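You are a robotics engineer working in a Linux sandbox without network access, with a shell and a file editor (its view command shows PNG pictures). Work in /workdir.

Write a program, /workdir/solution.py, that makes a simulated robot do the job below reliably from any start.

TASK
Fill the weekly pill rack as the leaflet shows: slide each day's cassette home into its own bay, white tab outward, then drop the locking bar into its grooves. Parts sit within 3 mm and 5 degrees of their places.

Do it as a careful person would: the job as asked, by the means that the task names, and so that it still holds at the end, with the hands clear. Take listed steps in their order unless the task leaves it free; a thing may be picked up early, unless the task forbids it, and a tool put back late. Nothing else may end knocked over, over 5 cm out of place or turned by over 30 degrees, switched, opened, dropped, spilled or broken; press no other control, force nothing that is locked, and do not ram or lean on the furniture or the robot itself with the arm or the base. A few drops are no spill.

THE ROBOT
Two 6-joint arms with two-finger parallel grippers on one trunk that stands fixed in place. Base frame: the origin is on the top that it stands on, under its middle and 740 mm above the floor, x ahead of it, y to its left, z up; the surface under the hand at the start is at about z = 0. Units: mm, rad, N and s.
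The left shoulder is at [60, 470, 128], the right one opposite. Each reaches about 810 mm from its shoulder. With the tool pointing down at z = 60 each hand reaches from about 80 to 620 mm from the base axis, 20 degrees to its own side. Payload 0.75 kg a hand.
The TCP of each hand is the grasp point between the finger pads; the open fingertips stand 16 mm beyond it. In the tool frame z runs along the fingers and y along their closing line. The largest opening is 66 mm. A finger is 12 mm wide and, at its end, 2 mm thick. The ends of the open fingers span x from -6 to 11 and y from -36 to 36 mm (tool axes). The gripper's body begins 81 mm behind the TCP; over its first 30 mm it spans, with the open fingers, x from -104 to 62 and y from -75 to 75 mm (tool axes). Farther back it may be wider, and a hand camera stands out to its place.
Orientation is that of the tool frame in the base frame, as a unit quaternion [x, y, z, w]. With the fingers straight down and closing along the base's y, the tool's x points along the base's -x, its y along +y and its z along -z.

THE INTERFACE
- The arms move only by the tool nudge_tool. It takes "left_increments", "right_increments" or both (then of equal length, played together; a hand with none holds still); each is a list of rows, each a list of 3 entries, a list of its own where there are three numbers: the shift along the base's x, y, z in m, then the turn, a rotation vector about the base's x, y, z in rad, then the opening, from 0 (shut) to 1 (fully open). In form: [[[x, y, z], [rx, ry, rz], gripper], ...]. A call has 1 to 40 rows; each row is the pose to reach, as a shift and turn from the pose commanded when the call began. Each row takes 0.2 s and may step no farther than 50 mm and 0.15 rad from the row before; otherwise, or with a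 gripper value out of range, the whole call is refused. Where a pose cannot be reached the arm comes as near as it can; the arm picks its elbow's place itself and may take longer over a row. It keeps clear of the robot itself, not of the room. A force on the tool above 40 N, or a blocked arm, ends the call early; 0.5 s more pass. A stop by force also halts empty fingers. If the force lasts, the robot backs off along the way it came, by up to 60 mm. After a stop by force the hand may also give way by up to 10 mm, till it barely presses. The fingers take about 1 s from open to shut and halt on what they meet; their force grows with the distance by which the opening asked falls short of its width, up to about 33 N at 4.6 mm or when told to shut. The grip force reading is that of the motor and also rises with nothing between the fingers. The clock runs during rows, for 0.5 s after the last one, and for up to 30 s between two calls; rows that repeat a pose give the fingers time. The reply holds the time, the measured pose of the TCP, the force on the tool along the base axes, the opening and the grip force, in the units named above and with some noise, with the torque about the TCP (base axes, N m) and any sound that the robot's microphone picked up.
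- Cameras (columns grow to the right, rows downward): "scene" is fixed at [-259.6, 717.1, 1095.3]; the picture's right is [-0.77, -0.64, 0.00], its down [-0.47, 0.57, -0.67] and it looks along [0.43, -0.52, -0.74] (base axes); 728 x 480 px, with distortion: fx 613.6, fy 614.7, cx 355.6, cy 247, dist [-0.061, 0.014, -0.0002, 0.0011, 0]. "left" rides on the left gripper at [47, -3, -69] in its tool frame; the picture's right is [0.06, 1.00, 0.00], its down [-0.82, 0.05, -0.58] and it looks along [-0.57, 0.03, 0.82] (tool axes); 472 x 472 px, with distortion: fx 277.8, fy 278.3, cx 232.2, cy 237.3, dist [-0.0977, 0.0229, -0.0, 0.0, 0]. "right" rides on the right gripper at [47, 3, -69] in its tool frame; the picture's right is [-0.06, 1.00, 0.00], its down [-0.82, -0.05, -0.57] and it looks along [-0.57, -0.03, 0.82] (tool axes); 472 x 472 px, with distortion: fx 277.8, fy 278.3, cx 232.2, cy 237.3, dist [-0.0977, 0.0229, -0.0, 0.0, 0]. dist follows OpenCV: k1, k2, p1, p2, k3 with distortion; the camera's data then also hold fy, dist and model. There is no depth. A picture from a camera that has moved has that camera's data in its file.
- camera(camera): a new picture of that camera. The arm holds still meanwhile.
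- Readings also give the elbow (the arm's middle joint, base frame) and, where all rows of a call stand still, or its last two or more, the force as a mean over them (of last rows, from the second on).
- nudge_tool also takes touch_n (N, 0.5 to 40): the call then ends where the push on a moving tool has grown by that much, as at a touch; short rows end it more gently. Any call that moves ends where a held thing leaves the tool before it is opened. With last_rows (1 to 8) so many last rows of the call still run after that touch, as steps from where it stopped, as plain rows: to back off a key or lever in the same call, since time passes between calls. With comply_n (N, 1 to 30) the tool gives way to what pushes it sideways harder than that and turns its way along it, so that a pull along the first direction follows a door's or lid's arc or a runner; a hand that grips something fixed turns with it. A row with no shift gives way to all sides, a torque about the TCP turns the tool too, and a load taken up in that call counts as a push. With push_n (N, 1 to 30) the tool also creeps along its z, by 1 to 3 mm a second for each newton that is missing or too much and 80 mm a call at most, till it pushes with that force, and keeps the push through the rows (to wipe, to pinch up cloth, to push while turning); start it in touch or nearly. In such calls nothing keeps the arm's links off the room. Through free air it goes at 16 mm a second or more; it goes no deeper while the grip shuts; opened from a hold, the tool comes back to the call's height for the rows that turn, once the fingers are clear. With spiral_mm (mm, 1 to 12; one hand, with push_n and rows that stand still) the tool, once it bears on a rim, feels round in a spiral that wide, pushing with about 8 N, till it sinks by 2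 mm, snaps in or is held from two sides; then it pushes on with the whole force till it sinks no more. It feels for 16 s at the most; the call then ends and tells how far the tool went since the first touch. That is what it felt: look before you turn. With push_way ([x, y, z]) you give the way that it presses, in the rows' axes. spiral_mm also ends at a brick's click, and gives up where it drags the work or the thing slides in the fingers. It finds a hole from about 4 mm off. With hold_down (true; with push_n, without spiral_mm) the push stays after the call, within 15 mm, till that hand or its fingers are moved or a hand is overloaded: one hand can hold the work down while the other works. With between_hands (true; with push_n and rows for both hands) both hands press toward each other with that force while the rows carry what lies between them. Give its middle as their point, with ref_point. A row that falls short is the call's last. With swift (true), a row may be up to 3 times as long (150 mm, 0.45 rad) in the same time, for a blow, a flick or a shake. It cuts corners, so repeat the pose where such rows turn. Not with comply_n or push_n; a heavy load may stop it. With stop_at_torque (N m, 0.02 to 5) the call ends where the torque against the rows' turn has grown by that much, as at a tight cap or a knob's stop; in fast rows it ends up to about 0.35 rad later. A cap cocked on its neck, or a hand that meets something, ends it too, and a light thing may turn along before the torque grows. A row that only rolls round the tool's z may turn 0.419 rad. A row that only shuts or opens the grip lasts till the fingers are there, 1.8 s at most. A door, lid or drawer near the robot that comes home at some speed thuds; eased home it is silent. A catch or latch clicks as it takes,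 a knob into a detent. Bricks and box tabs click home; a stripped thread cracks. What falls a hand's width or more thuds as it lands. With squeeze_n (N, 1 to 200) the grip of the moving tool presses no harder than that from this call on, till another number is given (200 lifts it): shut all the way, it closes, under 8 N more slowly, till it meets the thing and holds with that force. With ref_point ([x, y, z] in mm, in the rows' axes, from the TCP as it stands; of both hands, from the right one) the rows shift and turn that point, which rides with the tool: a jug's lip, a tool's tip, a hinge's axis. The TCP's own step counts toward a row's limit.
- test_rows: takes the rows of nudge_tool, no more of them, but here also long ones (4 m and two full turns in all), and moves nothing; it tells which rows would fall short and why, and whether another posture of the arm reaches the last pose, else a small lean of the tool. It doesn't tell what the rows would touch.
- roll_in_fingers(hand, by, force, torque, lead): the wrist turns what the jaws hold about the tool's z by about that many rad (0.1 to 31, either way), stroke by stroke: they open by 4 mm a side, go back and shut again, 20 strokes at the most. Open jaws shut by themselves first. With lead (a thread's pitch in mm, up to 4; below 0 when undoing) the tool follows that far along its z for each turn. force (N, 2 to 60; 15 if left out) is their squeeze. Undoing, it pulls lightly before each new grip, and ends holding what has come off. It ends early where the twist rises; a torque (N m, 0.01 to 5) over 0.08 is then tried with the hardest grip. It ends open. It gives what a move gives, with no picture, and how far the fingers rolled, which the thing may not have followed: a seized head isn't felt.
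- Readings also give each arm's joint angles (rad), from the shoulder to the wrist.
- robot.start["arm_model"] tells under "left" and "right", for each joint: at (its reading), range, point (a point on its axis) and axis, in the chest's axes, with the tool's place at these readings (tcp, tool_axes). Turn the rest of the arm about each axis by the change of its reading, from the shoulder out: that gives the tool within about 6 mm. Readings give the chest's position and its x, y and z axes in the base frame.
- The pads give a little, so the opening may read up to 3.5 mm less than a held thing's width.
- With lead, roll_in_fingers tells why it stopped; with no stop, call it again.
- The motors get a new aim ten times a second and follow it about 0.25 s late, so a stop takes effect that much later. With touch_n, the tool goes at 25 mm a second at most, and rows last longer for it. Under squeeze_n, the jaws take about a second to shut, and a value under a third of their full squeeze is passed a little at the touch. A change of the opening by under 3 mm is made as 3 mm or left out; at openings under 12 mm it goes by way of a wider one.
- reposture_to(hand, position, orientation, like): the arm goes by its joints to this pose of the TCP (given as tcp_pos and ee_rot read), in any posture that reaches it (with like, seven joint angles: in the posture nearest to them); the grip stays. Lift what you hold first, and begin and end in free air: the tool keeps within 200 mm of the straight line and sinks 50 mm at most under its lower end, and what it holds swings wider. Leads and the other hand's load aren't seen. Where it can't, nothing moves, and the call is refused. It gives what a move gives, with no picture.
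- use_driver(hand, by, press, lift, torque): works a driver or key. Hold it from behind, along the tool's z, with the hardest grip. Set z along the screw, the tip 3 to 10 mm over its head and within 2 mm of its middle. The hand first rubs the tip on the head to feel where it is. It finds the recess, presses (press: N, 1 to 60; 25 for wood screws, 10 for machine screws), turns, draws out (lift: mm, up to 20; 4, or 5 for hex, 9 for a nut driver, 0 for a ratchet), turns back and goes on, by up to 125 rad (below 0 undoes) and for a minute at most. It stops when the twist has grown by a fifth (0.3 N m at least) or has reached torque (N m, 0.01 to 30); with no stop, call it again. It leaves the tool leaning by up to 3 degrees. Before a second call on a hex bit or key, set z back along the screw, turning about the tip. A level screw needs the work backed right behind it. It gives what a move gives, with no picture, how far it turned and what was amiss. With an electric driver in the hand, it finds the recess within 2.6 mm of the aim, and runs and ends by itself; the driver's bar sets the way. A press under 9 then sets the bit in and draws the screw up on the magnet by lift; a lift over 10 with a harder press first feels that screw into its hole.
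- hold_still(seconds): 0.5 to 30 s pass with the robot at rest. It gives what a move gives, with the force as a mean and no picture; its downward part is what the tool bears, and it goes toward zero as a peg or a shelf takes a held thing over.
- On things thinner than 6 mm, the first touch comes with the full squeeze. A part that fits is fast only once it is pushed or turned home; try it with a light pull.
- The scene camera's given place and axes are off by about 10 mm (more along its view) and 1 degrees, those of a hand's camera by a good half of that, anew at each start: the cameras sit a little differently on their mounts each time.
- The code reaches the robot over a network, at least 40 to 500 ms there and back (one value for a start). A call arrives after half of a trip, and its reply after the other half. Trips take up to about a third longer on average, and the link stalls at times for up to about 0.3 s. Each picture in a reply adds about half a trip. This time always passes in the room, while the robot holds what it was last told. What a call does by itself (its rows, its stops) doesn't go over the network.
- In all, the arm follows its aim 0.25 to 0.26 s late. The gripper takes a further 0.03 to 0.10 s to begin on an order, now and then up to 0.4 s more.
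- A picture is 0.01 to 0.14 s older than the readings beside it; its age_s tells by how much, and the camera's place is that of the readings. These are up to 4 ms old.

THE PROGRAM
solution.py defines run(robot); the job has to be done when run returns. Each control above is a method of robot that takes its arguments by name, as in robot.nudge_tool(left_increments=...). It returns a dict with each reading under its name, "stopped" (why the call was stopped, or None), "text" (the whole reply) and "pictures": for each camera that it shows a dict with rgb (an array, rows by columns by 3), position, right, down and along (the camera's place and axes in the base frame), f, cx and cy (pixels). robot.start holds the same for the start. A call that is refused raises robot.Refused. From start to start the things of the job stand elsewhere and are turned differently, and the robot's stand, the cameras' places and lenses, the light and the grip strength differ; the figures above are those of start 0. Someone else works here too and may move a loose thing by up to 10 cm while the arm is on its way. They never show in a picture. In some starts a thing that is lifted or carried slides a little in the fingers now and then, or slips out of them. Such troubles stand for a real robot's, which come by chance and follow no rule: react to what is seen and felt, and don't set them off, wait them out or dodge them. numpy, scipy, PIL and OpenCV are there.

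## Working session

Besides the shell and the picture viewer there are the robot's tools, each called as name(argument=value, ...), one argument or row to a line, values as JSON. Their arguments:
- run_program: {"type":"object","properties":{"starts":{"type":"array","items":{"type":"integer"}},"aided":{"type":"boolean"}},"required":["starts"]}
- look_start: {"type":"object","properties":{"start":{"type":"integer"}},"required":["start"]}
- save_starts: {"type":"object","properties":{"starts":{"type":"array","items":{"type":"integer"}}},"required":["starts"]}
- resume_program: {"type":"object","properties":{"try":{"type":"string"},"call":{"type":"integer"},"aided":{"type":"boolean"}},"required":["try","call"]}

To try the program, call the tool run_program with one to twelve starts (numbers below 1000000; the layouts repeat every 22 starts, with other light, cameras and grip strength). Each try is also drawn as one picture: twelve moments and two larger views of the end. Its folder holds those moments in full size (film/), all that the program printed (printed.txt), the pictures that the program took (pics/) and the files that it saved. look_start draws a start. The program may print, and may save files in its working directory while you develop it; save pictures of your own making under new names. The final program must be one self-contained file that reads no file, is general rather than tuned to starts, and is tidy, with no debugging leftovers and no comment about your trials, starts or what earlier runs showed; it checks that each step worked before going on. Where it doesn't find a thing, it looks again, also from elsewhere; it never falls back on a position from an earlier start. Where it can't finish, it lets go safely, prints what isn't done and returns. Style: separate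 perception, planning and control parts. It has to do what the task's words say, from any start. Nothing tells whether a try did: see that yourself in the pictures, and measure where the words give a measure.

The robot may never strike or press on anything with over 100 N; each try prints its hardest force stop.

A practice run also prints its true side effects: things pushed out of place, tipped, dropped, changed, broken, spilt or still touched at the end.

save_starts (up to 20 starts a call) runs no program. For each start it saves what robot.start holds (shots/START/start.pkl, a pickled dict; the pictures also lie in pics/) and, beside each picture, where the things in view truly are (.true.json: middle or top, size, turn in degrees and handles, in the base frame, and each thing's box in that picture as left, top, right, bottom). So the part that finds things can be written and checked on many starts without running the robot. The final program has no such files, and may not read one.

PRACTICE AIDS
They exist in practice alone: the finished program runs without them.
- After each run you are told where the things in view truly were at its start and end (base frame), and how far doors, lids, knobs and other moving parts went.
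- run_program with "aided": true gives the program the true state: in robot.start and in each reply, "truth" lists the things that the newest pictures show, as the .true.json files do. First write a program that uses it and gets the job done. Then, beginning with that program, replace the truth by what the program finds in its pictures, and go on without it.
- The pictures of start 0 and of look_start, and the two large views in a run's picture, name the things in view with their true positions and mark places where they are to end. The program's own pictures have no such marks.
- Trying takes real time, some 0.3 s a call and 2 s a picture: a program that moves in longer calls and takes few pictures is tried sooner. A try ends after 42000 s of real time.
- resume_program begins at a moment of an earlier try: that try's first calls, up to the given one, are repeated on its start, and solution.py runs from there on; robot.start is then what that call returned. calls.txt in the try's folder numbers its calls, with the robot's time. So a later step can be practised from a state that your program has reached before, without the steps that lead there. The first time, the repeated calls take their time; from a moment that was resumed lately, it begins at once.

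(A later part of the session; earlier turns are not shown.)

```bash
cd /workdir; python -c "
import json,glob,pickle
import numpy as np
for i in range(20,38):
    d={}
    for c in ['scene','left','right']:
        for t in json.load(open(f'shots/{i}/pics/000_{c}.true.json'))['things']: d[t['name']]=t
    s=pickle.load(open(f'shots/{i}/start.pkl','rb'))
    print(i,'cam',s['pictures']['scene']['position'],s['left_tcp_pos'],s['right_tcp_pos'])
    print('   ',' | '.join(f\"{n.split()[0][:3]} {t['centre'][0]:.0f},{t['centre'][1]:.0f},{t['yaw']:.0f}\" for n,t in d.items()))
import cv2
ims=[cv2.imread(f'shots/{i}/pics/000_scene.png') for i in (13,15,20,21)]
cv2.imwrite(f'v/scx.png',np.vstack([np.hstack(ims[:2]),np.hstack(ims[2:])]))
"
```

```text
20 cam [-421.   750.   907.3] [317.1, 156.8, 251.6] [328.9, -124.6, 216.4]
    wee 393,-155,-89 | mon 239,-179,147 | tue 227,-39,-132 | wed 227,-357,96 | thu 335,79,-2 | fri 307,-535,129 | sat 128,100,-59 | sun 458,-400,-94 | loc 439,201,-110 | lea 612,-21,-89
21 cam [-260.1  469.4  828.4] [307.7, 284.1, 291.5] [347.1, -51.5, 216.6]
    wee 347,-96,-99 | mon 330,-375,66 | tue 226,258,-86 | wed 193,-43,-8 | thu 535,242,-29 | fri 498,-367,-20 | sat 188,155,118 | sun 117,-223,-58 | loc 398,271,-90 | lea 581,-63,-88
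22 cam [-69.6 476.8 920.2] [420.9, 410.0, 257.2] [394.2, -469.2, 201.8]
    wee 395,11,-79 | mon 152,-77,-69 | tue 524,323,-130 | wed 337,-342,-101 | thu 197,175,79 | fri 86,-248,175 | sat 148,14,-88 | sun 423,-221,-74 | loc 420,305,-90
23 cam [-268.   524.2  642.5] [351.7, 225.2, 218.5] [346.4, -57.4, 216.4]
    wee 255,-124,-96 | mon 444,-27,132 | tue 185,275,-53 | wed 173,-328,-177 | thu 309,44,88 | fri 288,-345,-90 | sat 340,134,-145 | sun 456,-282,-175 | loc 446,155,-102 | lea 624,-116,-92
24 cam [-539.5 -840.4 1471.2] [319.8, 149.5, 217.3] [341.7, -78.7, 217.3]
    wee 405,-122,-98 | mon 161,-181,-56 | tue 452,116,5 | wed 249,-94,86 | thu 184,-2,65 | fri 310,-475,9 | sat 327,206,-176 | sun 246,-343,21 | loc 402,183,-92 | lea 608,-41,-90
25 cam [-248.   554.2  613.4] [324.7, 142.6, 273.9] [335.6, -102.3, 215.1]
    wee 338,-90,-88 | mon 455,-75,-4 | tue 271,117,88 | wed 181,-208,-11 | thu 116,-56,101 | fri 271,-368,-33 | sat 562,113,-157 | sun 430,-339,143 | loc 356,193,-90 | lea 623,-176,-88
26 cam [-138.  -621.3  729.9] [354.2, 222.2, 217.7] [344.7, -66.4, 216.4]
    wee 219,-108,169 | mon 152,-341,-89 | tue 172,237,-20 | wed 328,-246,-79 | thu 521,166,80 | fri 303,-392,81 | sat 290,59,167 | sun 463,-185,-165 | loc 381,192,-80 | lea 622,-110,-89
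27 cam [-138.3 -537.9  926. ] [383.9, 310.7, 244.7] [286.2, -15.5, 215.9]
    wee 284,-60,174 | mon 233,-398,-100 | tue 179,262,110 | wed 438,-449,76 | thu 262,73,-92 | fri 311,-263,-131 | sat 248,160,93 | sun 559,-332,-58 | loc 358,158,-91 | lea 565,-29,-99
28 cam [ -224.2 -1178.2   766.9] [343.1, 78.5, 216.1] [299.1, -188.7, 269.8]
    wee 397,-191,-80 | mon 292,-533,124 | tue 292,47,31 | wed 177,-301,88 | thu 157,-93,85 | fri 231,-425,-94 | sat 165,131,-59 | sun 371,-419,38 | loc 433,95,-74 | lea 617,-68,-94
29 cam [-257.8  411.3  848.5] [369.0, 195.1, 216.4] [328.9, -123.2, 216.0]
    wee 409,-102,-98 | mon 463,-385,168 | tue 324,232,-38 | wed 225,-225,158 | thu 142,-95,124 | fri 372,-331,155 | sat 247,43,-119 | sun 235,-510,-116 | loc 486,208,-81 | lea 619,-159,-92
30 cam [ 127.1 -620.8  862.9] [346.9, 233.6, 239.9] [343.0, -73.6, 216.7]
    wee 403,-122,-90 | mon 239,-89,89 | tue 228,257,42 | wed 243,-210,-7 | thu 532,163,4 | fri 284,-361,32 | sat 155,-6,67 | sun 379,-378,14 | loc 345,202,-67 | lea 609,-177,-89
31 cam [-136.2  471.9  820.2] [348.4, 231.1, 218.6] [336.4, -100.5, 217.2]
    wee 343,-141,179 | mon 402,-397,-104 | tue 314,255,-81 | wed 360,-565,8 | thu 309,25,155 | fri 198,-400,-149 | sat 167,153,53 | sun 325,-320,92 | loc 447,194,-67 | lea 598,-158,-86
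32 cam [-182.3  485.5  777.6] [355.2, 220.2, 217.9] [340.2, -87.2, 216.5]
    wee 284,-86,142 | mon 229,-382,-81 | tue 269,123,144 | wed 191,-299,56 | thu 445,173,-120 | fri 227,-522,-125 | sat 105,138,-92 | sun 373,-396,-45 | loc 350,189,-92 | lea 576,-144,-91
33 cam [ -711.  -1126.4  1130.7] [318.5, 151.7, 217.5] [336.9, -100.0, 216.8]
    wee 295,-144,-163 | mon 114,-327,-100 | tue 234,277,52 | wed 277,-310,87 | thu 213,78,17 | fri 486,-433,132 | sat 327,79,-146 | sun 397,-344,4 | loc 406,106,-84 | lea 577,-11,-92
34 cam [-734.3 1533.9 1355. ] [302.7, 183.4, 265.5] [325.2, -135.0, 257.2]
    wee 383,-153,-89 | mon 84,-294,-93 | tue 107,109,-157 | wed 234,-151,69 | thu 194,-33,28 | fri 398,-486,-92 | sat 426,149,169 | sun 427,-407,-112 | loc 317,198,-94 | lea 596,-93,-96
35 cam [-376.2  394.8  703.1] [281.9, 358.5, 276.5] [286.8, -7.3, 215.7]
    wee 279,-45,134 | mon 284,-321,112 | tue 187,243,-10 | wed 167,-233,-103 | thu 563,242,-12 | fri 354,-482,162 | sat 311,201,-79 | sun 466,-385,-113 | loc 414,274,-90 | lea 565,-60,-82
36 cam [-146.4  445.5  834.3] [372.2, 188.4, 216.4] [279.6, -66.0, 269.3]
    wee 410,-99,-93 | mon 351,-456,-144 | tue 197,9,-165 | wed 238,-301,76 | thu 296,-3,-5 | fri 189,-126,39 | sat 207,214,-49 | sun 456,-306,118 | loc 388,227,-110 | lea 616,-1,-93
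37 cam [-227.2 -623.   870.1] [357.3, 216.3, 217.7] [343.6, -72.9, 244.3]
    wee 366,-175,90 | mon 292,-403,-108 | tue 510,231,-38 | wed 161,-160,-103 | thu 177,41,54 | fri 250,-512,-53 | sat 131,169,-51 | sun 435,-407,-171 | loc 390,145,-82 | lea 613,-82,-90
```

View /workdir/v/scx.png

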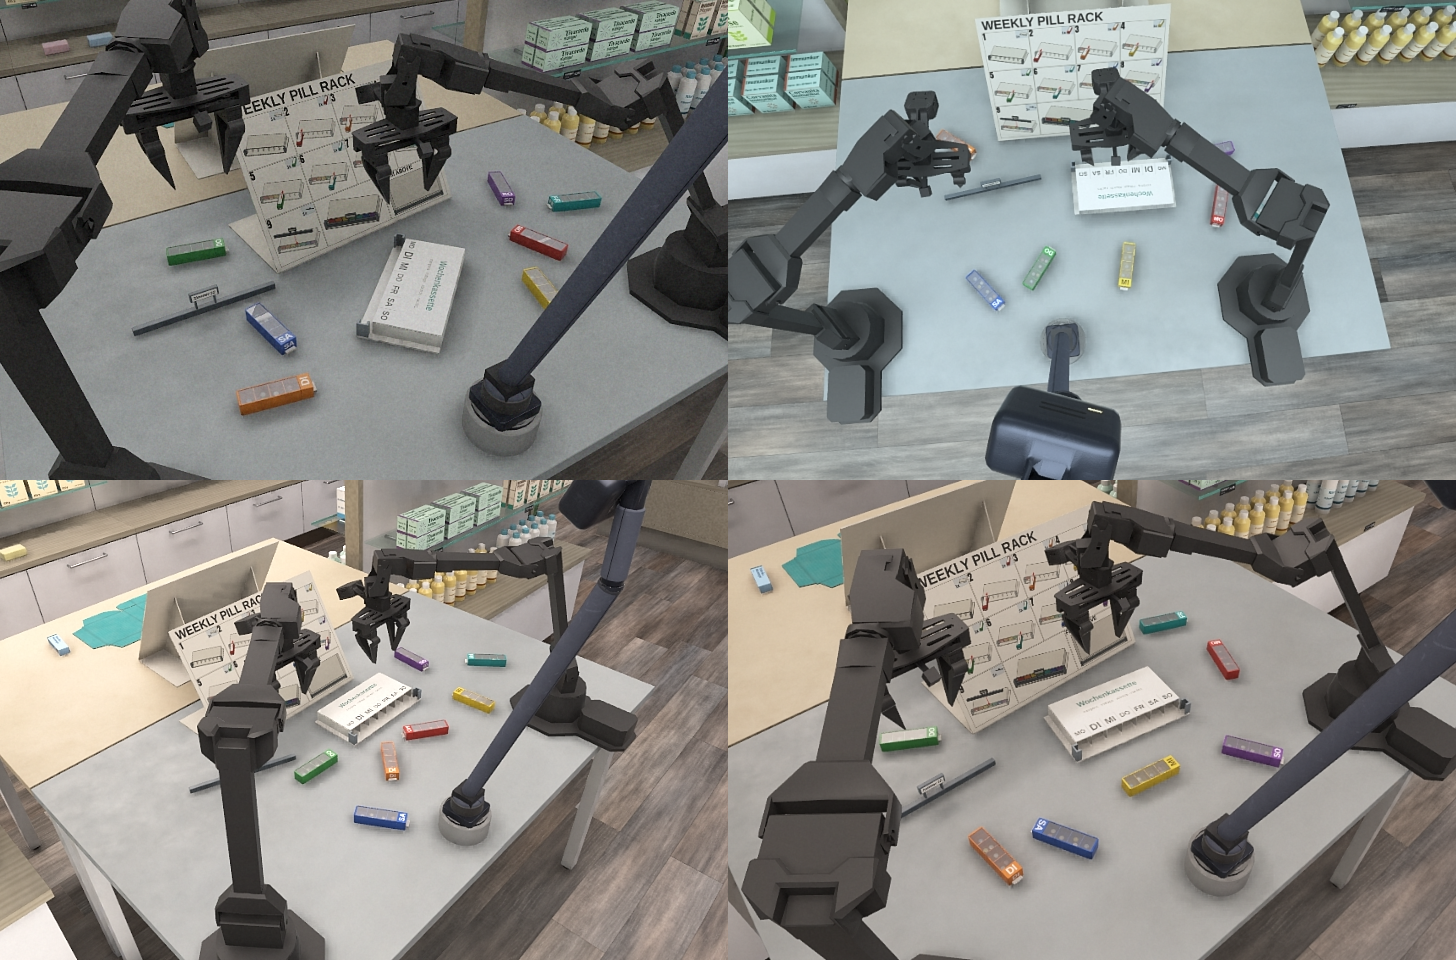

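```bash
cd /workdir; mkdir -p dev; cat > dev/xlib.py <<'EOF'
import numpy as np, time, os, pickle
from scipy.spatial.transform import Rotation as Rot
def Rz(a): return Rot.from_euler('z',a,degrees=True).as_matrix()
def Ry(a): return Rot.from_euler('y',a,degrees=True).as_matrix()
def Rx(a): return Rot.from_euler('x',a,degrees=True).as_matrix()
DOWN=np.diag([-1.,1,-1])
def tool(yaw=0,pitch=0,roll=0):
    # pitch>0: fingers point forward (along heading)
    return Rz(yaw)@Ry(-pitch)@Rx(roll)@DOWN
class X:
    def __init__(s,robot):
        s.r=robot; s.last=robot.start; s.log=[]
        s.cp={h:np.array(robot.start[h+'_tcp_pos'],float) for h in('left','right')}
        s.cR={h:Rot.from_quat(robot.start[h+'_ee_rot']).as_matrix() for h in('left','right')}
        s.g={h:robot.start[h+'_grip_width']/66 for h in ('left','right')}
        for h in s.g: s.g[h]=min(1,round(s.g[h],2))
    def pose(s,h): return np.array(s.last[h+'_tcp_pos'],float),Rot.from_quat(s.last[h+'_ee_rot']).as_matrix()
    def move(s,h,p=None,R=None,g=None,step=30,rstep=0.12,hold=0,show=True,**kw):
        p=s.cp[h] if p is None else np.array(p,float); R=s.cR[h] if R is None else R
        if g is not None: s.g[h]=g
        d=p-s.cp[h]; rv=Rot.from_matrix(R@s.cR[h].T).as_rotvec()
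        n=int(max(1,np.ceil(np.linalg.norm(d)/step),np.ceil(np.linalg.norm(rv)/rstep)))
        if n+hold>40:
            s.move(h,s.cp[h]+d/2,Rot.from_rotvec(rv/2).as_matrix()@s.cR[h],g,step,rstep,show=False,**kw)
            return s.move(h,p,R,g,step,rstep,hold,show,**kw)
        rows=[[list(d*(i+1)/n/1000),list(rv*(i+1)/n),s.g[h]] for i in range(n)]
        rows+=[rows[-1]]*hold
        o=s.r.nudge_tool(**{h+'_increments':rows},**kw); s.last=o
        s.cp[h]=p; s.cR[h]=R
        mp,mR=s.pose(h)
        s.log.append(('move',h,p,R,{k:v for k,v in o.items() if k!='pictures'}))
        if show: print(h,'t',o['t'],'cmd',p.round(1),'err',(mp-p).round(1),np.degrees(Rot.from_matrix(mR@R.T).as_rotvec()).round(1),'F',o[h+'_ft_force'],'w',o[h+'_grip_width'],o['stopped'],list(o.get('pictures',{})))
        return o
    def pic(s,c,tag=''):
        o=s.r.camera(camera=c); s.log.append(('pic',c,tag,o)); return o
    def save(s,n='log.pkl'): pickle.dump(s.log,open(n,'wb'))
EOF
cat > dev/e1.py <<'EOF'
def run(robot):
    print(os.getcwd(), os.listdir('.'), os.path.exists('/workdir/dev/xlib.py'))
    x=X(robot)
    o=x.move('left',[250,400,300],tool(0))
    print(o['text']); print(o.keys())
    h='right'
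    # leaflet
    x.move(h,[400,-100,260],tool(0,20)); o=x.pic(h,'leaf'); print(o['text'],o.keys())
    x.move(h,[470,-30,230],tool(0,25)); x.pic(h,'leaf')
    x.move(h,[470,-190,230],tool(0,25)); x.pic(h,'leaf')
    x.move(h,[440,-190,130],tool(0,25)); x.pic(h,'leaf')
    x.move(h,[440,-30,130],tool(0,25)); x.pic(h,'leaf')
    # rack at 255,-124,-96
    x.move(h,[255,-124,200],tool(-6,0)); x.pic(h,'rack')
    x.move(h,[255,-124,130],tool(-6,-25)); x.pic(h,'rack')
    x.move(h,[190,-117,100],tool(-6,0)); x.pic(h,'rack')
    x.move(h,[150,-113,50],tool(-6,0)); x.pic(h,'rack')
    x.move(h,[150,-113,40],tool(-6,25)); x.pic(h,'rack')
    x.move(h,[160,-10,40],tool(-6,25)); x.pic(h,'rack')
    x.move(h,[200,-10,70],tool(-6,-15)); x.pic(h,'rack')
    x.move(h,[185,-225,70],tool(-6,-15)); x.pic(h,'rack')
    x.move(h,[185,-225,55],tool(60,0)); x.pic(h,'rack')
    x.move(h,[255,-124,150],tool(84,-10)); x.pic(h,'rack')
    # cassettes  fri 288,-345,-90
    x.move(h,[288,-345,150],tool(0,0)); x.pic(h,'cas')
    x.move(h,[270,-345,50],tool(0,0)); x.pic(h,'cas')
    x.move(h,[288,-345,50],tool(-90,0)); x.pic(h,'cas')
    x.move(h,[288,-345,200],tool(0,0))
    h='left'
    x.move(h,[430,155,130],tool(-12,0)); x.pic(h,'bar')
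    x.move(h,[410,160,70],tool(-12,15)); x.pic(h,'bar')
    x.move(h,[446,190,90],tool(-102,0)); x.pic(h,'bar')
    x.move(h,[465,290,50],tool(-60,0)); x.pic(h,'bar')
    x.move(h,[465,290,200],tool(0,0)); x.pic('scene')
    x.save()
EOF
cat dev/xlib.py dev/e1.py > solution.py
```

```text
(no output)
```

run_program(
  starts=[1],
  aided=true,
)

```text
start 1: the program ran to its end; ended at 54 s after 48 calls; force stops 0; side effects: none; picture: runs/003_start1/film.png
truly, at the start (base frame, mm): weekly pill rack middle [255.0, -124.0, 16.0], turned -96.0 degrees; monday pill cassette middle [444.0, -27.0, 11.0], turned 132.0 degrees; tuesday pill cassette middle [185.0, 275.0, 11.0], turned -53.0 degrees; wednesday pill cassette middle [173.0, -328.0, 11.0], turned -177.0 degrees; thursday pill cassette middle [309.0, 44.0, 11.0], turned 88.0 degrees; friday pill cassette middle [288.0, -345.0, 11.0], turned -90.0 degrees; saturday pill cassette middle [340.0, 134.0, 11.0], turned -145.0 degrees; sunday pill cassette middle [456.0, -282.0, 11.0], turned -175.0 degrees; locking bar middle [446.0, 155.0, 22.0], turned -102.0 degrees; leaflet middle [624.0, -116.0, 133.0], turned -92.0 degrees
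truly, at the end (base frame, mm): weekly pill rack middle [255.0, -124.0, 16.0], turned -96.0 degrees; monday pill cassette middle [444.0, -27.0, 11.0], turned 132.0 degrees; tuesday pill cassette middle [185.0, 275.0, 11.0], turned -53.0 degrees; wednesday pill cassette middle [173.0, -328.0, 11.0], turned -177.0 degrees; thursday pill cassette middle [309.0, 44.0, 11.0], turned 88.0 degrees; friday pill cassette middle [288.0, -345.0, 11.0], turned -90.0 degrees; saturday pill cassette middle [340.0, 134.0, 11.0], turned -145.0 degrees; sunday pill cassette middle [456.0, -282.0, 11.0], turned -175.0 degrees; locking bar middle [446.0, 155.0, 22.0], turned -102.0 degrees; leaflet middle [624.0, -116.0, 133.0], turned -92.0 degrees
 [470. -30. 230.] err [-13.5 -10.5  10.1] [0.8 0.5 0.2] F [-1.3, -0.9, 1.7] w 66.0 None []
right t 7.1 cmd [ 470. -190.  230.] err [-10.3 -11.1   3.2] [-0.1  1.5  0.1] F [7.6, 6.7, 2.8] w 66.0 None []
right t 8.7 cmd [ 440. -190.  130.] err [-12.3 -17.5   5.5] [-0.2  1.5  0.2] F [5.6, 4.4, 0.3] w 66.0 None []
right t 10.6 cmd [440. -30. 130.] err [-16.  -17.8   5.8] [-0.3  1.1  0.6] F [-6.2, -9.1, -2.0] w 66.0 None []
right t 12.9 cmd [ 255. -124.  200.] err [-10.9 -12.8   5.9] [-0.1  0.5 -0.1] F [5.1, 6.4, 1.3] w 66.0 None []
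right t 14.4 cmd [ 255. -124.  130.] err [-14.7 -13.8  12.7] [ 0.3 -0.  -0.4] F [-2.3, -0.3, 1.0] w 66.0 None []
right t 15.9 cmd [ 190. -117.  100.] err [-13.7 -15.2   7.7] [-0.2  0.9  0.2] F [3.1, 7.2, -0.5] w 66.0 None []
right t 17.3 cmd [ 150. -113.   50.] err [-11.9 -15.   16.1] [0.7 0.1 0. ] F [2.0, 0.4, 2.9] w 66.0 None []
right t 19.0 cmd [ 150. -113.   40.] err [-11.5 -15.3  15.1] [0.8 0.3 0.3] F [1.7, -0.8, 2.2] w 66.0 None []
right t 20.5 cmd [160. -10.  40.] err [-13.9 -19.9   9.7] [0.1 0.  0.4] F [0.1, -6.5, 0.6] w 66.0 None []
right t 22.4 cmd [200. -10.  70.] err [-13.1 -20.4  10.1] [-0.2 -0.1 -0.7] F [-3.9, -8.1, -0.1] w 66.0 None []
right t 24.8 cmd [ 185. -225.   70.] err [-13.9 -14.1  12.4] [ 0.3  0.5 -0.5] F [3.3, 5.1, -0.5] w 66.0 None []
right t 27.5 cmd [ 185. -225.   55.] err [-12.3 -15.7  12.8] [-0.5  1.7 -1. ] F [3.0, 5.6, -0.2] w 66.0 None []
right t 29.4 cmd [ 255. -124.  150.] err [-16.3 -18.2   8.8] [-0.7  1.7 -0.1] F [-3.4, -5.4, -2.1] w 66.0 None []
right t 32.7 cmd [ 288. -345.  150.] err [-14.5 -12.6  13. ] [0.7 0.9 0.8] F [4.3, 3.2, 1.6] w 66.0 None []
right t 34.3 cmd [ 270. -345.   50.] err [-14.2 -16.8  15.5] [0.9 0.2 0.2] F [0.7, -0.5, 3.0] w 66.0 None []
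right t 37.8 cmd [ 288. -345.   50.] err [-18.4 -15.4  12. ] [-0.2 -0.2  0.8] F [-5.4, -3.0, -0.2] w 66.0 None []
right t 41.4 cmd [ 288. -345.  200.] err [-14.5 -12.6   8.5] [ 0.3  1.7 -0.7] F [0.1, -0.4, -4.0] w 66.0 None []
left t 44.4 cmd [430. 155. 130.] err [-2.5  6.2 -4.2] [0.  0.5 0.5] F [-7.5, 5.9, -1.3] w 66.0 None []
left t 45.7 cmd [410. 160.  70.] err [-1.3  2.9 -8.5] [0.7 1.2 0. ] F [6.9, -6.3, -2.0] w 66.0 None []
left t 49.2 cmd [446. 190.  90.] err [-5.4  0.4 -2.5] [-0.2  2.1  0.2] F [-8.8, 4.6, -0.4] w 66.0 None []
left t 51.4 cmd [465. 290.  50.] err [-3.9 -0.2 -7.2] [-0.   2.  -0.7] F [8.0, -4.3, -2.1] w 66.0 None []
left t 53.9 cmd [465. 290. 200.] err [ -0.1   2.4 -13. ] [ 0.3  1.5 -0.5] F [0.1, 0.6, -3.8] w 66.0 None []
```

```bash
cd /workdir; ls runs/003_start1 runs/003_start1/pics | head -100 | tr '\n' ' '; head -c 3500 runs/003_start1/printed.txt; head -8 runs/003_start1/calls.txt | cut -c1-300
```

```text
runs/003_start1: calls.txt film film.png log.pkl pics printed.txt solution.py  runs/003_start1/pics: 000_left.json 000_left.png 000_right.json 000_right.png 000_scene.json 000_scene.png 003_right.json 003_right.png 005_right.json 005_right.png 008_right.json 008_right.png 010_right.json 010_right.png 013_right.json 013_right.png 015_right.json 015_right.png 017_right.json 017_right.png 020_right.json 020_right.png 022_right.json 022_right.png 024_right.json 024_right.png 026_right.json 026_right.png 029_right.json 029_right.png 031_right.json 031_right.png 034_right.json 034_right.png 036_right.json 036_right.png 039_right.json 039_right.png 041_right.json 041_right.png 044_right.json 044_right.png 048_left.json 048_left.png 050_left.json 050_left.png 052_left.json 052_left.png 055_left.json 055_left.png 057_scene.json 057_scene.png /workdir/runs/003_start1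 ['.link', 'solution.py', 'printed.txt', 'pics'] True
left t 1.8 cmd [250. 400. 300.] err [ 1.2 -2.1  4.1] [-0.3 -0.3  0. ] F [4.6, -2.2, 2.7] w 66.0 None []
t: 1.8
left_tcp_pos: [251.2, 397.9, 304.1]
left_ee_rot: [0.0, 1.0, -0.003, 0.003]
left_ft_force: [4.6, -2.2, 2.7]
left_wrist_torque: [-0.05, -0.06, 0.1]
left_grip_width: 66.0
left_gripper_force: 0.0
left_joint angles: [0.358, -0.48, 0.0, 1.773, 0.003, 1.841, 0.36]
left_elbow: [-20.1, 500.2, 422.1]
right_tcp_pos: [345.5, -61.2, 216.3]
right_ee_rot: [-0.005, 1.0, -0.009, -0.008]
right_ft_force: [1.9, 4.2, 2.1]
right_wrist_torque: [-0.11, -0.01, -0.03]
right_grip_width: 66.0
right_gripper_force: 0.1
right_joint angles: [0.96, 0.565, 0.0, 0.78, 0.002, 1.819, 0.949]
right_elbow: [181.0, -297.2, 348.8]
left joints allow a turn about the tool's z of: [3.316, -2.618]
chest position: [0.2, 0.0, 128.0]
chest axes: [[1.0, 0.0, 0.0], [0.0, 1.0, 0.0], [0.0, 0.0, 1.0]]
dict_keys(['stopped', 'text', 't', 'left_tcp_pos', 'left_ee_rot', 'left_ft_force', 'left_wrist_torque', 'left_grip_width', 'left_gripper_force', 'left_joint angles', 'left_elbow', 'right_tcp_pos', 'right_ee_rot', 'right_ft_force', 'right_wrist_torque', 'right_grip_width', 'right_gripper_force', 'right_joint angles', 'right_elbow', "left joints allow a turn about the tool's z of", 'chest position', 'chest axes', 'truth', 'pictures'])
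right t 3.4 cmd [ 400. -100.  260.] err [-0.1  4.9 -6.9] [-0.6  0.8  0.5] F [7.0, 10.9, 5.0] w 66.0 None []
taken dict_keys(['stopped', 'text', 'taken', 'truth', 'pictures'])
right t 5.0 cmd [470. -30. 230.] err [-13.5 -10.5  10.1] [0.8 0.5 0.2] F [-1.3, -0.9, 1.7] w 66.0 None []
right t 7.1 cmd [ 470. -190.  230.] err [-10.3 -11.1   3.2] [-0.1  1.5  0.1] F [7.6, 6.7, 2.8] w 66.0 None []
right t 8.7 cmd [ 440. -190.  130.] err [-12.3 -17.5   5.5] [-0.2  1.5  0.2] F [5.6, 4.4, 0.3] w 66.0 None []
right t 10.6 cmd [440. -30. 130.] err [-16.  -17.8   5.8] [-0.3  1.1  0.6] F [-6.2, -9.1, -2.0] w 66.0 None []
right t 12.9 cmd [ 255. -124.  200.] err [-10.9 -12.8   5.9] [-0.1  0.5 -0.1] F [5.1, 6.4, 1.3] w 66.0 None []
right t 14.4 cmd [ 255. -124.  130.] err [-14.7 -13.8  12.7] [ 0.3 -0.  -0.4] F [-2.3, -0.3, 1.0] w 66.0 None []
right t 15.9 cmd [ 190. -117.  100.] err [-13.7 -15.2   7.7] [-0.2  0.9  0.2] F [3.1, 7.2, -0.5] w 66.0 None []
right t 17.3 cmd [ 150. -113.   50.] err [-11.9 -15.   16.1] [0.7 0.1 0. ] F [2.0, 0.4, 2.9] w 66.0 None []
right t 19.0 cmd [ 150. -113.   40.] err [-11.5 -15.3  15.1] [0.8 0.3 0.3] F [1.7, -0.8, 2.2] w 66.0 None []
right t 20.5 cmd [160. -10.  40.] err [-13.9 -19.9   9.7] [0.1 0.  0.4] F [0.1, -6.5, 0.6] w 66.0 None []
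right t 22.4 cmd [200. -10.  70.] err [-13.1 -20.4  10.1] [-0.2 -0.1 -0.7] F [-3.9, -8.1, -0.1] w 66.0 None []
right t 24.8 cmd [ 185. -225.   70.] err [-13.9 -14.1  12.4] [ 0.3  0.5 -0.5] F [3.3, 5.1, -0.5] w 66.0 None []
right t 27.5 cmd [ 185. -225.   55.] err [-12.3 -15.7  12.8] [-0.5  1.7 -1. ] F [3.0, 5.6, -0.2] w 66.0 None []
right t 29.4 cmd [ 255. -124.  150.] err [-16.3 -18.2   8.8] [-0.7  1.7 -0.1] F [-3.4, -5.4, -2.1] w 66.0 None []
right t 32.7 cmd [ 288. -345.  150.] err [-14.5 -12.6  13. ] [0.7 0.9 0.8] F [4.3, 3.2, 1.6] w 66.0 None []
right t 34.3 cmd [ 270. -345.   50.] err [-14.2 -16.8  15.5] [0.9 0.2 0.2] F [0.7, -0.5, 3.0] w 66.0 None []
right t 37.8 cmd [ 288. -345.   50.] err [-18.4 -15.4  12. ] [-0.2 -0.2  0.8] F [-5.4, -3.0, -0.2] w 66.0 None []
right t 41.4 cmd [ 288. -345.  200.] err [-14.5 -12.6   8.5] [ 01 1.8 s nudge_tool
2 3.4 s nudge_tool
3 3.5 s camera
4 5.0 s nudge_tool
5 5.1 s camera
6 7.1 s nudge_tool
7 7.2 s camera
8 8.7 s nudge_tool
```

View /workdir/runs/003_start1/film.png

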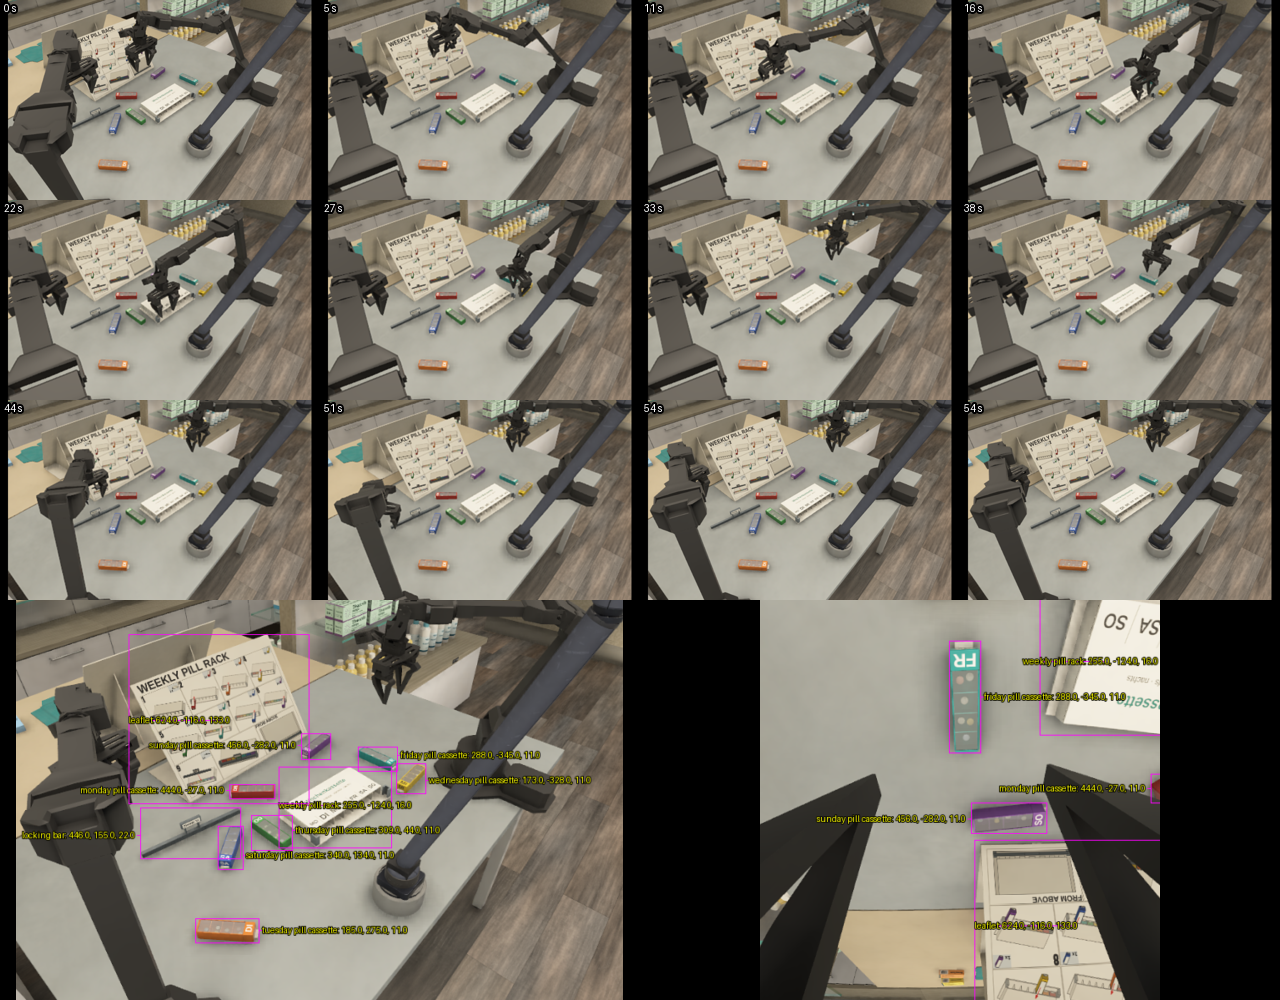

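```bash
cd /workdir; cat > dev/mont.py <<'EOF'
import cv2,sys,numpy as np
def mont(files,out,cols=3,scale=1.0,rot=True,labels=None):
    ims=[]
    for k,f in enumerate(files):
        im=cv2.imread(f) if isinstance(f,str) else f
        if rot and im.shape[0]==im.shape[1]: im=im[::-1,::-1].copy()
        im=cv2.resize(im,None,fx=scale,fy=scale,interpolation=cv2.INTER_CUBIC if scale>1 else cv2.INTER_AREA)
        cv2.putText(im,labels[k] if labels else (f.split('/')[-1][:-4] if isinstance(f,str) else str(k)),(3,14),0,0.5,(255,0,255),1)
        ims.append(im)
    H=max(i.shape[0] for i in ims);W=max(i.shape[1] for i in ims)
    rows=(len(ims)+cols-1)//cols
    M=np.zeros((rows*H,cols*W,3),np.uint8)
    for k,i in enumerate(ims): M[k//cols*H:k//cols*H+i.shape[0],k%cols*W:k%cols*W+i.shape[1]]=i
    cv2.imwrite(out,M)
if __name__=='__main__':
    mont(sys.argv[4:],sys.argv[1],int(sys.argv[2]),float(sys.argv[3]))
EOF
P=runs/003_start1/pics; python dev/mont.py v/a.png 2 1.6 $P/005_right.png $P/008_right.png $P/010_right.png $P/013_right.png
python dev/mont.py v/b.png 3 1.1 $P/015_right.png $P/017_right.png $P/020_right.png $P/022_right.png $P/024_right.png $P/026_right.png $P/029_right.png $P/031_right.png $P/034_right.png
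python -c "
import pickle
L=pickle.load(open('runs/003_start1/log.pkl','rb'))
print(L[3][4]['text']); print(L[2][3]['text'],L[2][3]['taken'])
"
```

```text
t: 5.0
left_tcp_pos: [250.3, 398.1, 304.3]
left_ee_rot: [0.001, 1.0, -0.003, 0.003]
left_ft_force: [4.2, -3.0, 4.4]
left_wrist_torque: [-0.03, -0.11, 0.13]
left_grip_width: 66.0
left_gripper_force: 0.1
left_joint angles: [0.358, -0.482, 0.0, 1.775, 0.003, 1.843, 0.358]
left_elbow: [-21.0, 499.9, 421.0]
right_tcp_pos: [456.5, -40.5, 240.1]
right_ee_rot: [0.0, 0.977, 0.007, 0.212]
right_ft_force: [-1.3, -0.9, 1.7]
right_wrist_torque: [0.13, 0.0, -0.05]
right_grip_width: 66.0
right_gripper_force: 0.1
right_joint angles: [0.937, 0.848, 0.0, 0.236, -0.339, 1.772, 0.82]
right_elbow: [217.2, -257.1, 281.9]
right hand out of reach, approached as far as the arm can: row 4 (row 4: the arm is stretched; short by 19.0 mm and 0.017 rad)
right joints allow a turn about the tool's z of: [2.269, -3.84]
chest position: [0.2, 0.0, 128.0]
chest axes: [[1.0, 0.0, 0.0], [0.0, 1.0, 0.0], [0.0, 0.0, 1.0]]
taken 
```

View /workdir/v/a.png

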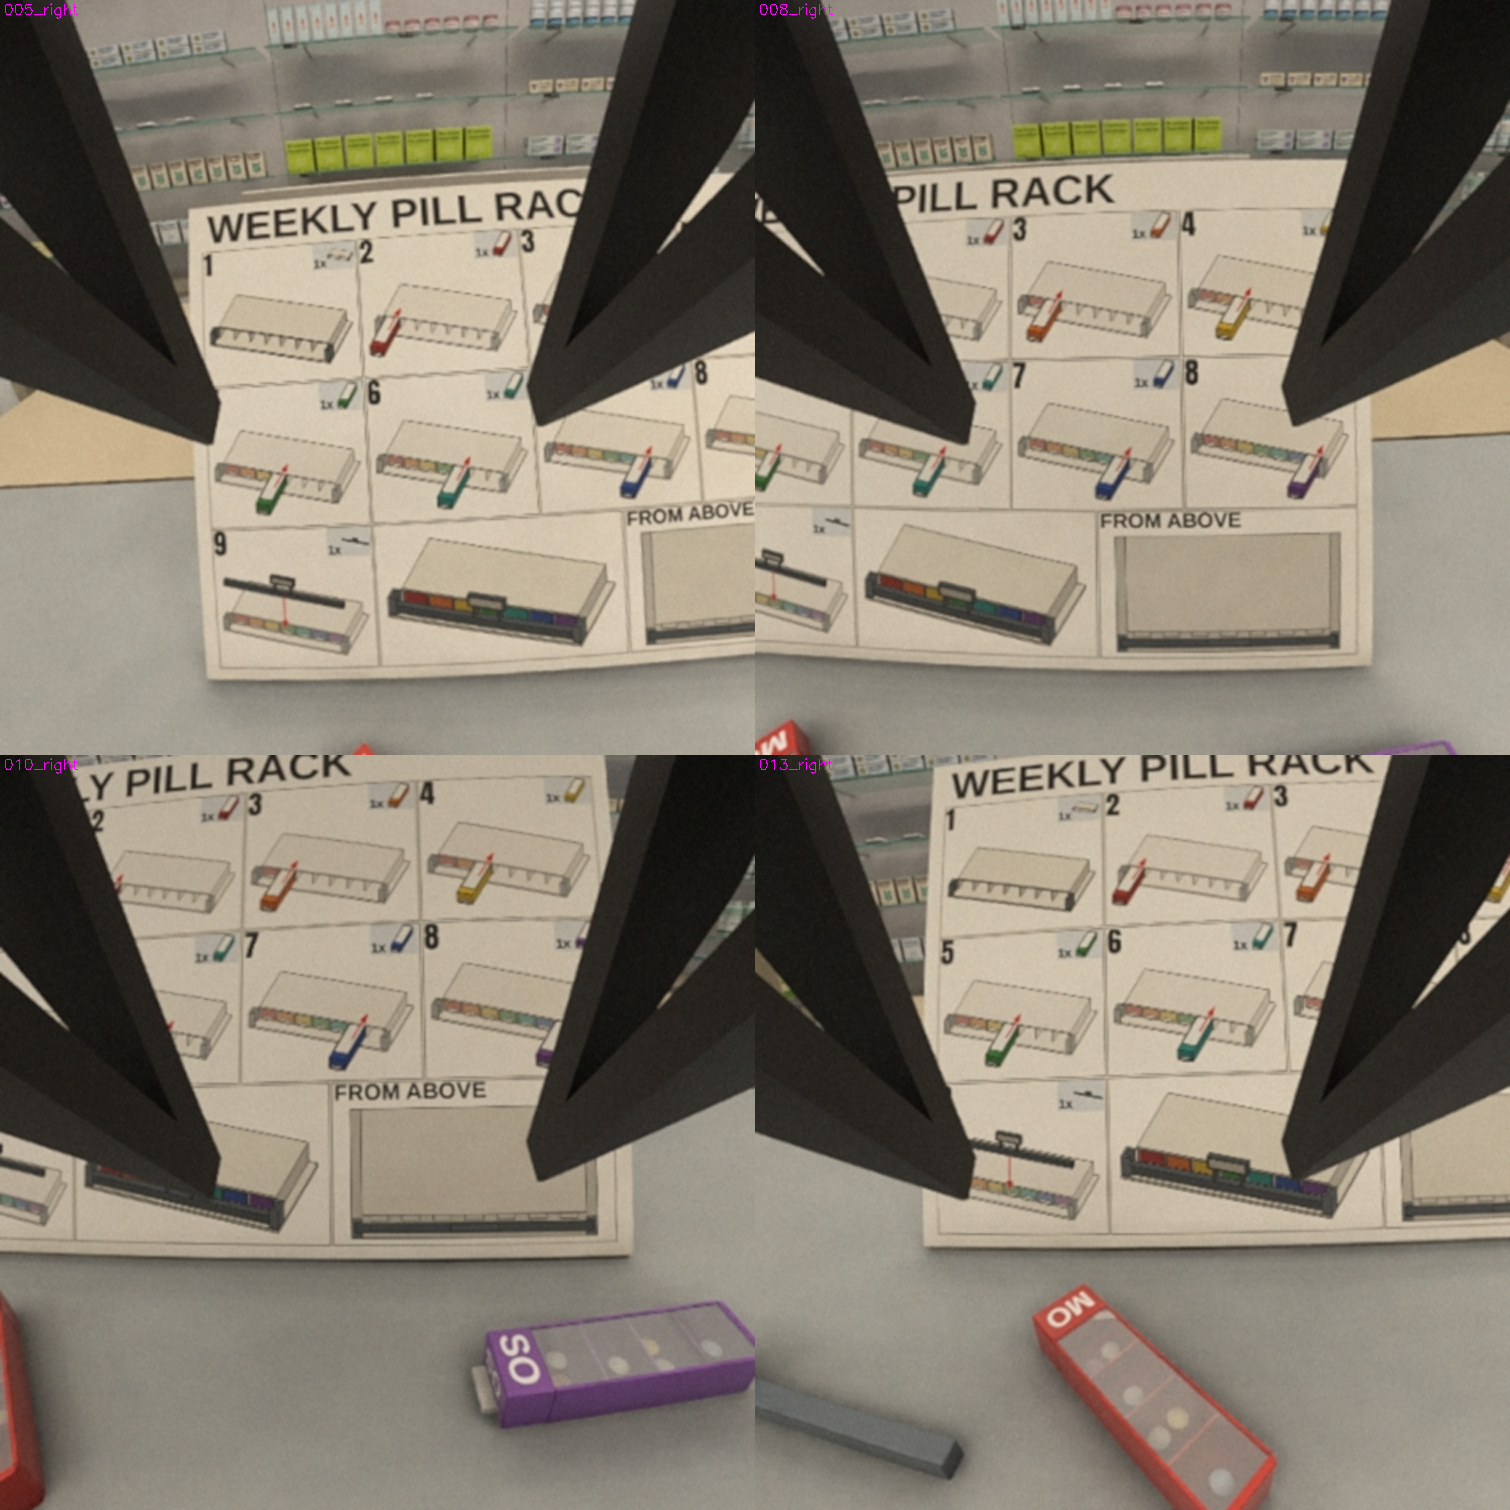

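View /workdir/v/b.png

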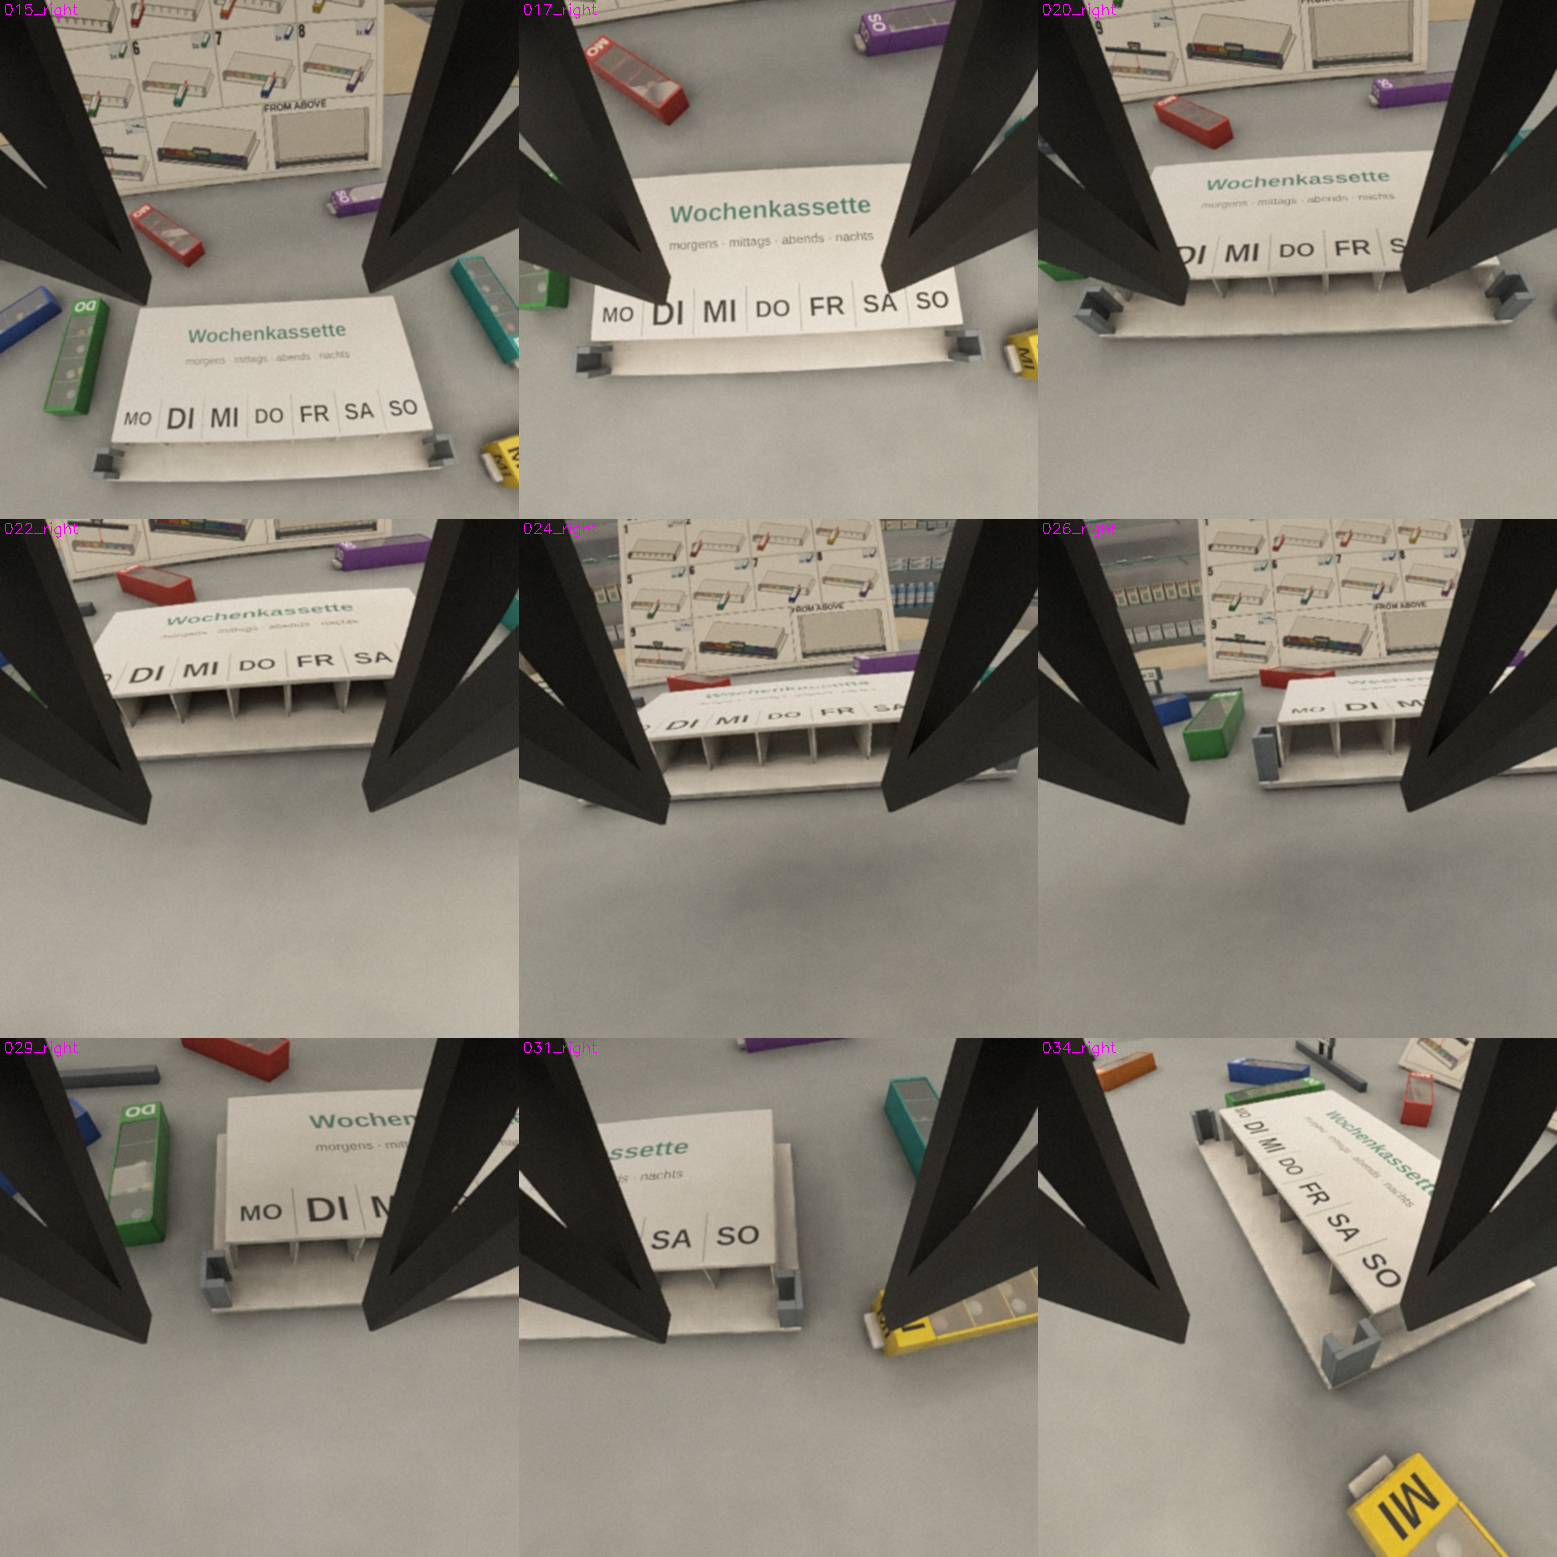

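```bash
cd /workdir; P=runs/003_start1/pics; python dev/mont.py v/b.png 3 1.1 $P/036_right.png $P/039_right.png $P/041_right.png $P/044_right.png $P/048_left.png $P/050_left.png $P/052_left.png $P/055_left.png
python -c "
import pickle
L=pickle.load(open('runs/003_start1/log.pkl','rb'))
for l in L:
    if l[0]=='pic' and l[2]=='bar': print(l[3]['truth']); break
"
```

```text
[{'name': 'weekly pill rack', 'centre': [255.0, -124.0, 16.0], 'size': [249.0, 132.0, 32.0], 'yaw': -96.0, 'tilt': 0, 'foot_top_z': [0.0, 32.0]}, {'name': 'monday pill cassette', 'centre': [444.0, -27.0, 11.0], 'size': [28.0, 110.0, 22.0], 'yaw': 132.0, 'tilt': 0, 'foot_top_z': [0.0, 22.0]}, {'name': 'tuesday pill cassette', 'centre': [185.0, 275.0, 11.0], 'size': [28.0, 110.0, 22.0], 'yaw': -53.0, 'tilt': 0, 'foot_top_z': [0.0, 22.0]}, {'name': 'wednesday pill cassette', 'centre': [173.0, -328.0, 11.0], 'size': [28.0, 110.0, 22.0], 'yaw': -177.0, 'tilt': 0, 'foot_top_z': [0.0, 22.0]}, {'name': 'thursday pill cassette', 'centre': [309.0, 44.0, 11.0], 'size': [28.0, 110.0, 22.0], 'yaw': 88.0, 'tilt': 0, 'foot_top_z': [0.0, 22.0]}, {'name': 'friday pill cassette', 'centre': [288.0, -345.0, 11.0], 'size': [28.0, 110.0, 22.0], 'yaw': -90.0, 'tilt': 0, 'foot_top_z': [0.0, 22.0]}, {'name': 'saturday pill cassette', 'centre': [340.0, 134.0, 11.0], 'size': [28.0, 110.0, 22.0], 'yaw': -145.0, 'tilt': 0, 'foot_top_z': [0.0, 22.0]}, {'name': 'sunday pill cassette', 'centre': [456.0, -282.0, 11.0], 'size': [28.0, 110.0, 22.0], 'yaw': -175.0, 'tilt': 0, 'foot_top_z': [0.0, 22.0]}, {'name': 'locking bar', 'centre': [446.0, 155.0, 22.0], 'size': [242.0, 10.0, 44.0], 'yaw': -102.0, 'tilt': 0, 'foot_top_z': [0.0, 44.0]}, {'name': 'leaflet', 'centre': [624.0, -116.0, 133.0], 'size': [420.0, 193.0, 265.0], 'yaw': -92.0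, 'tilt': 0, 'foot_top_z': [0.0, 265.0]}]
```

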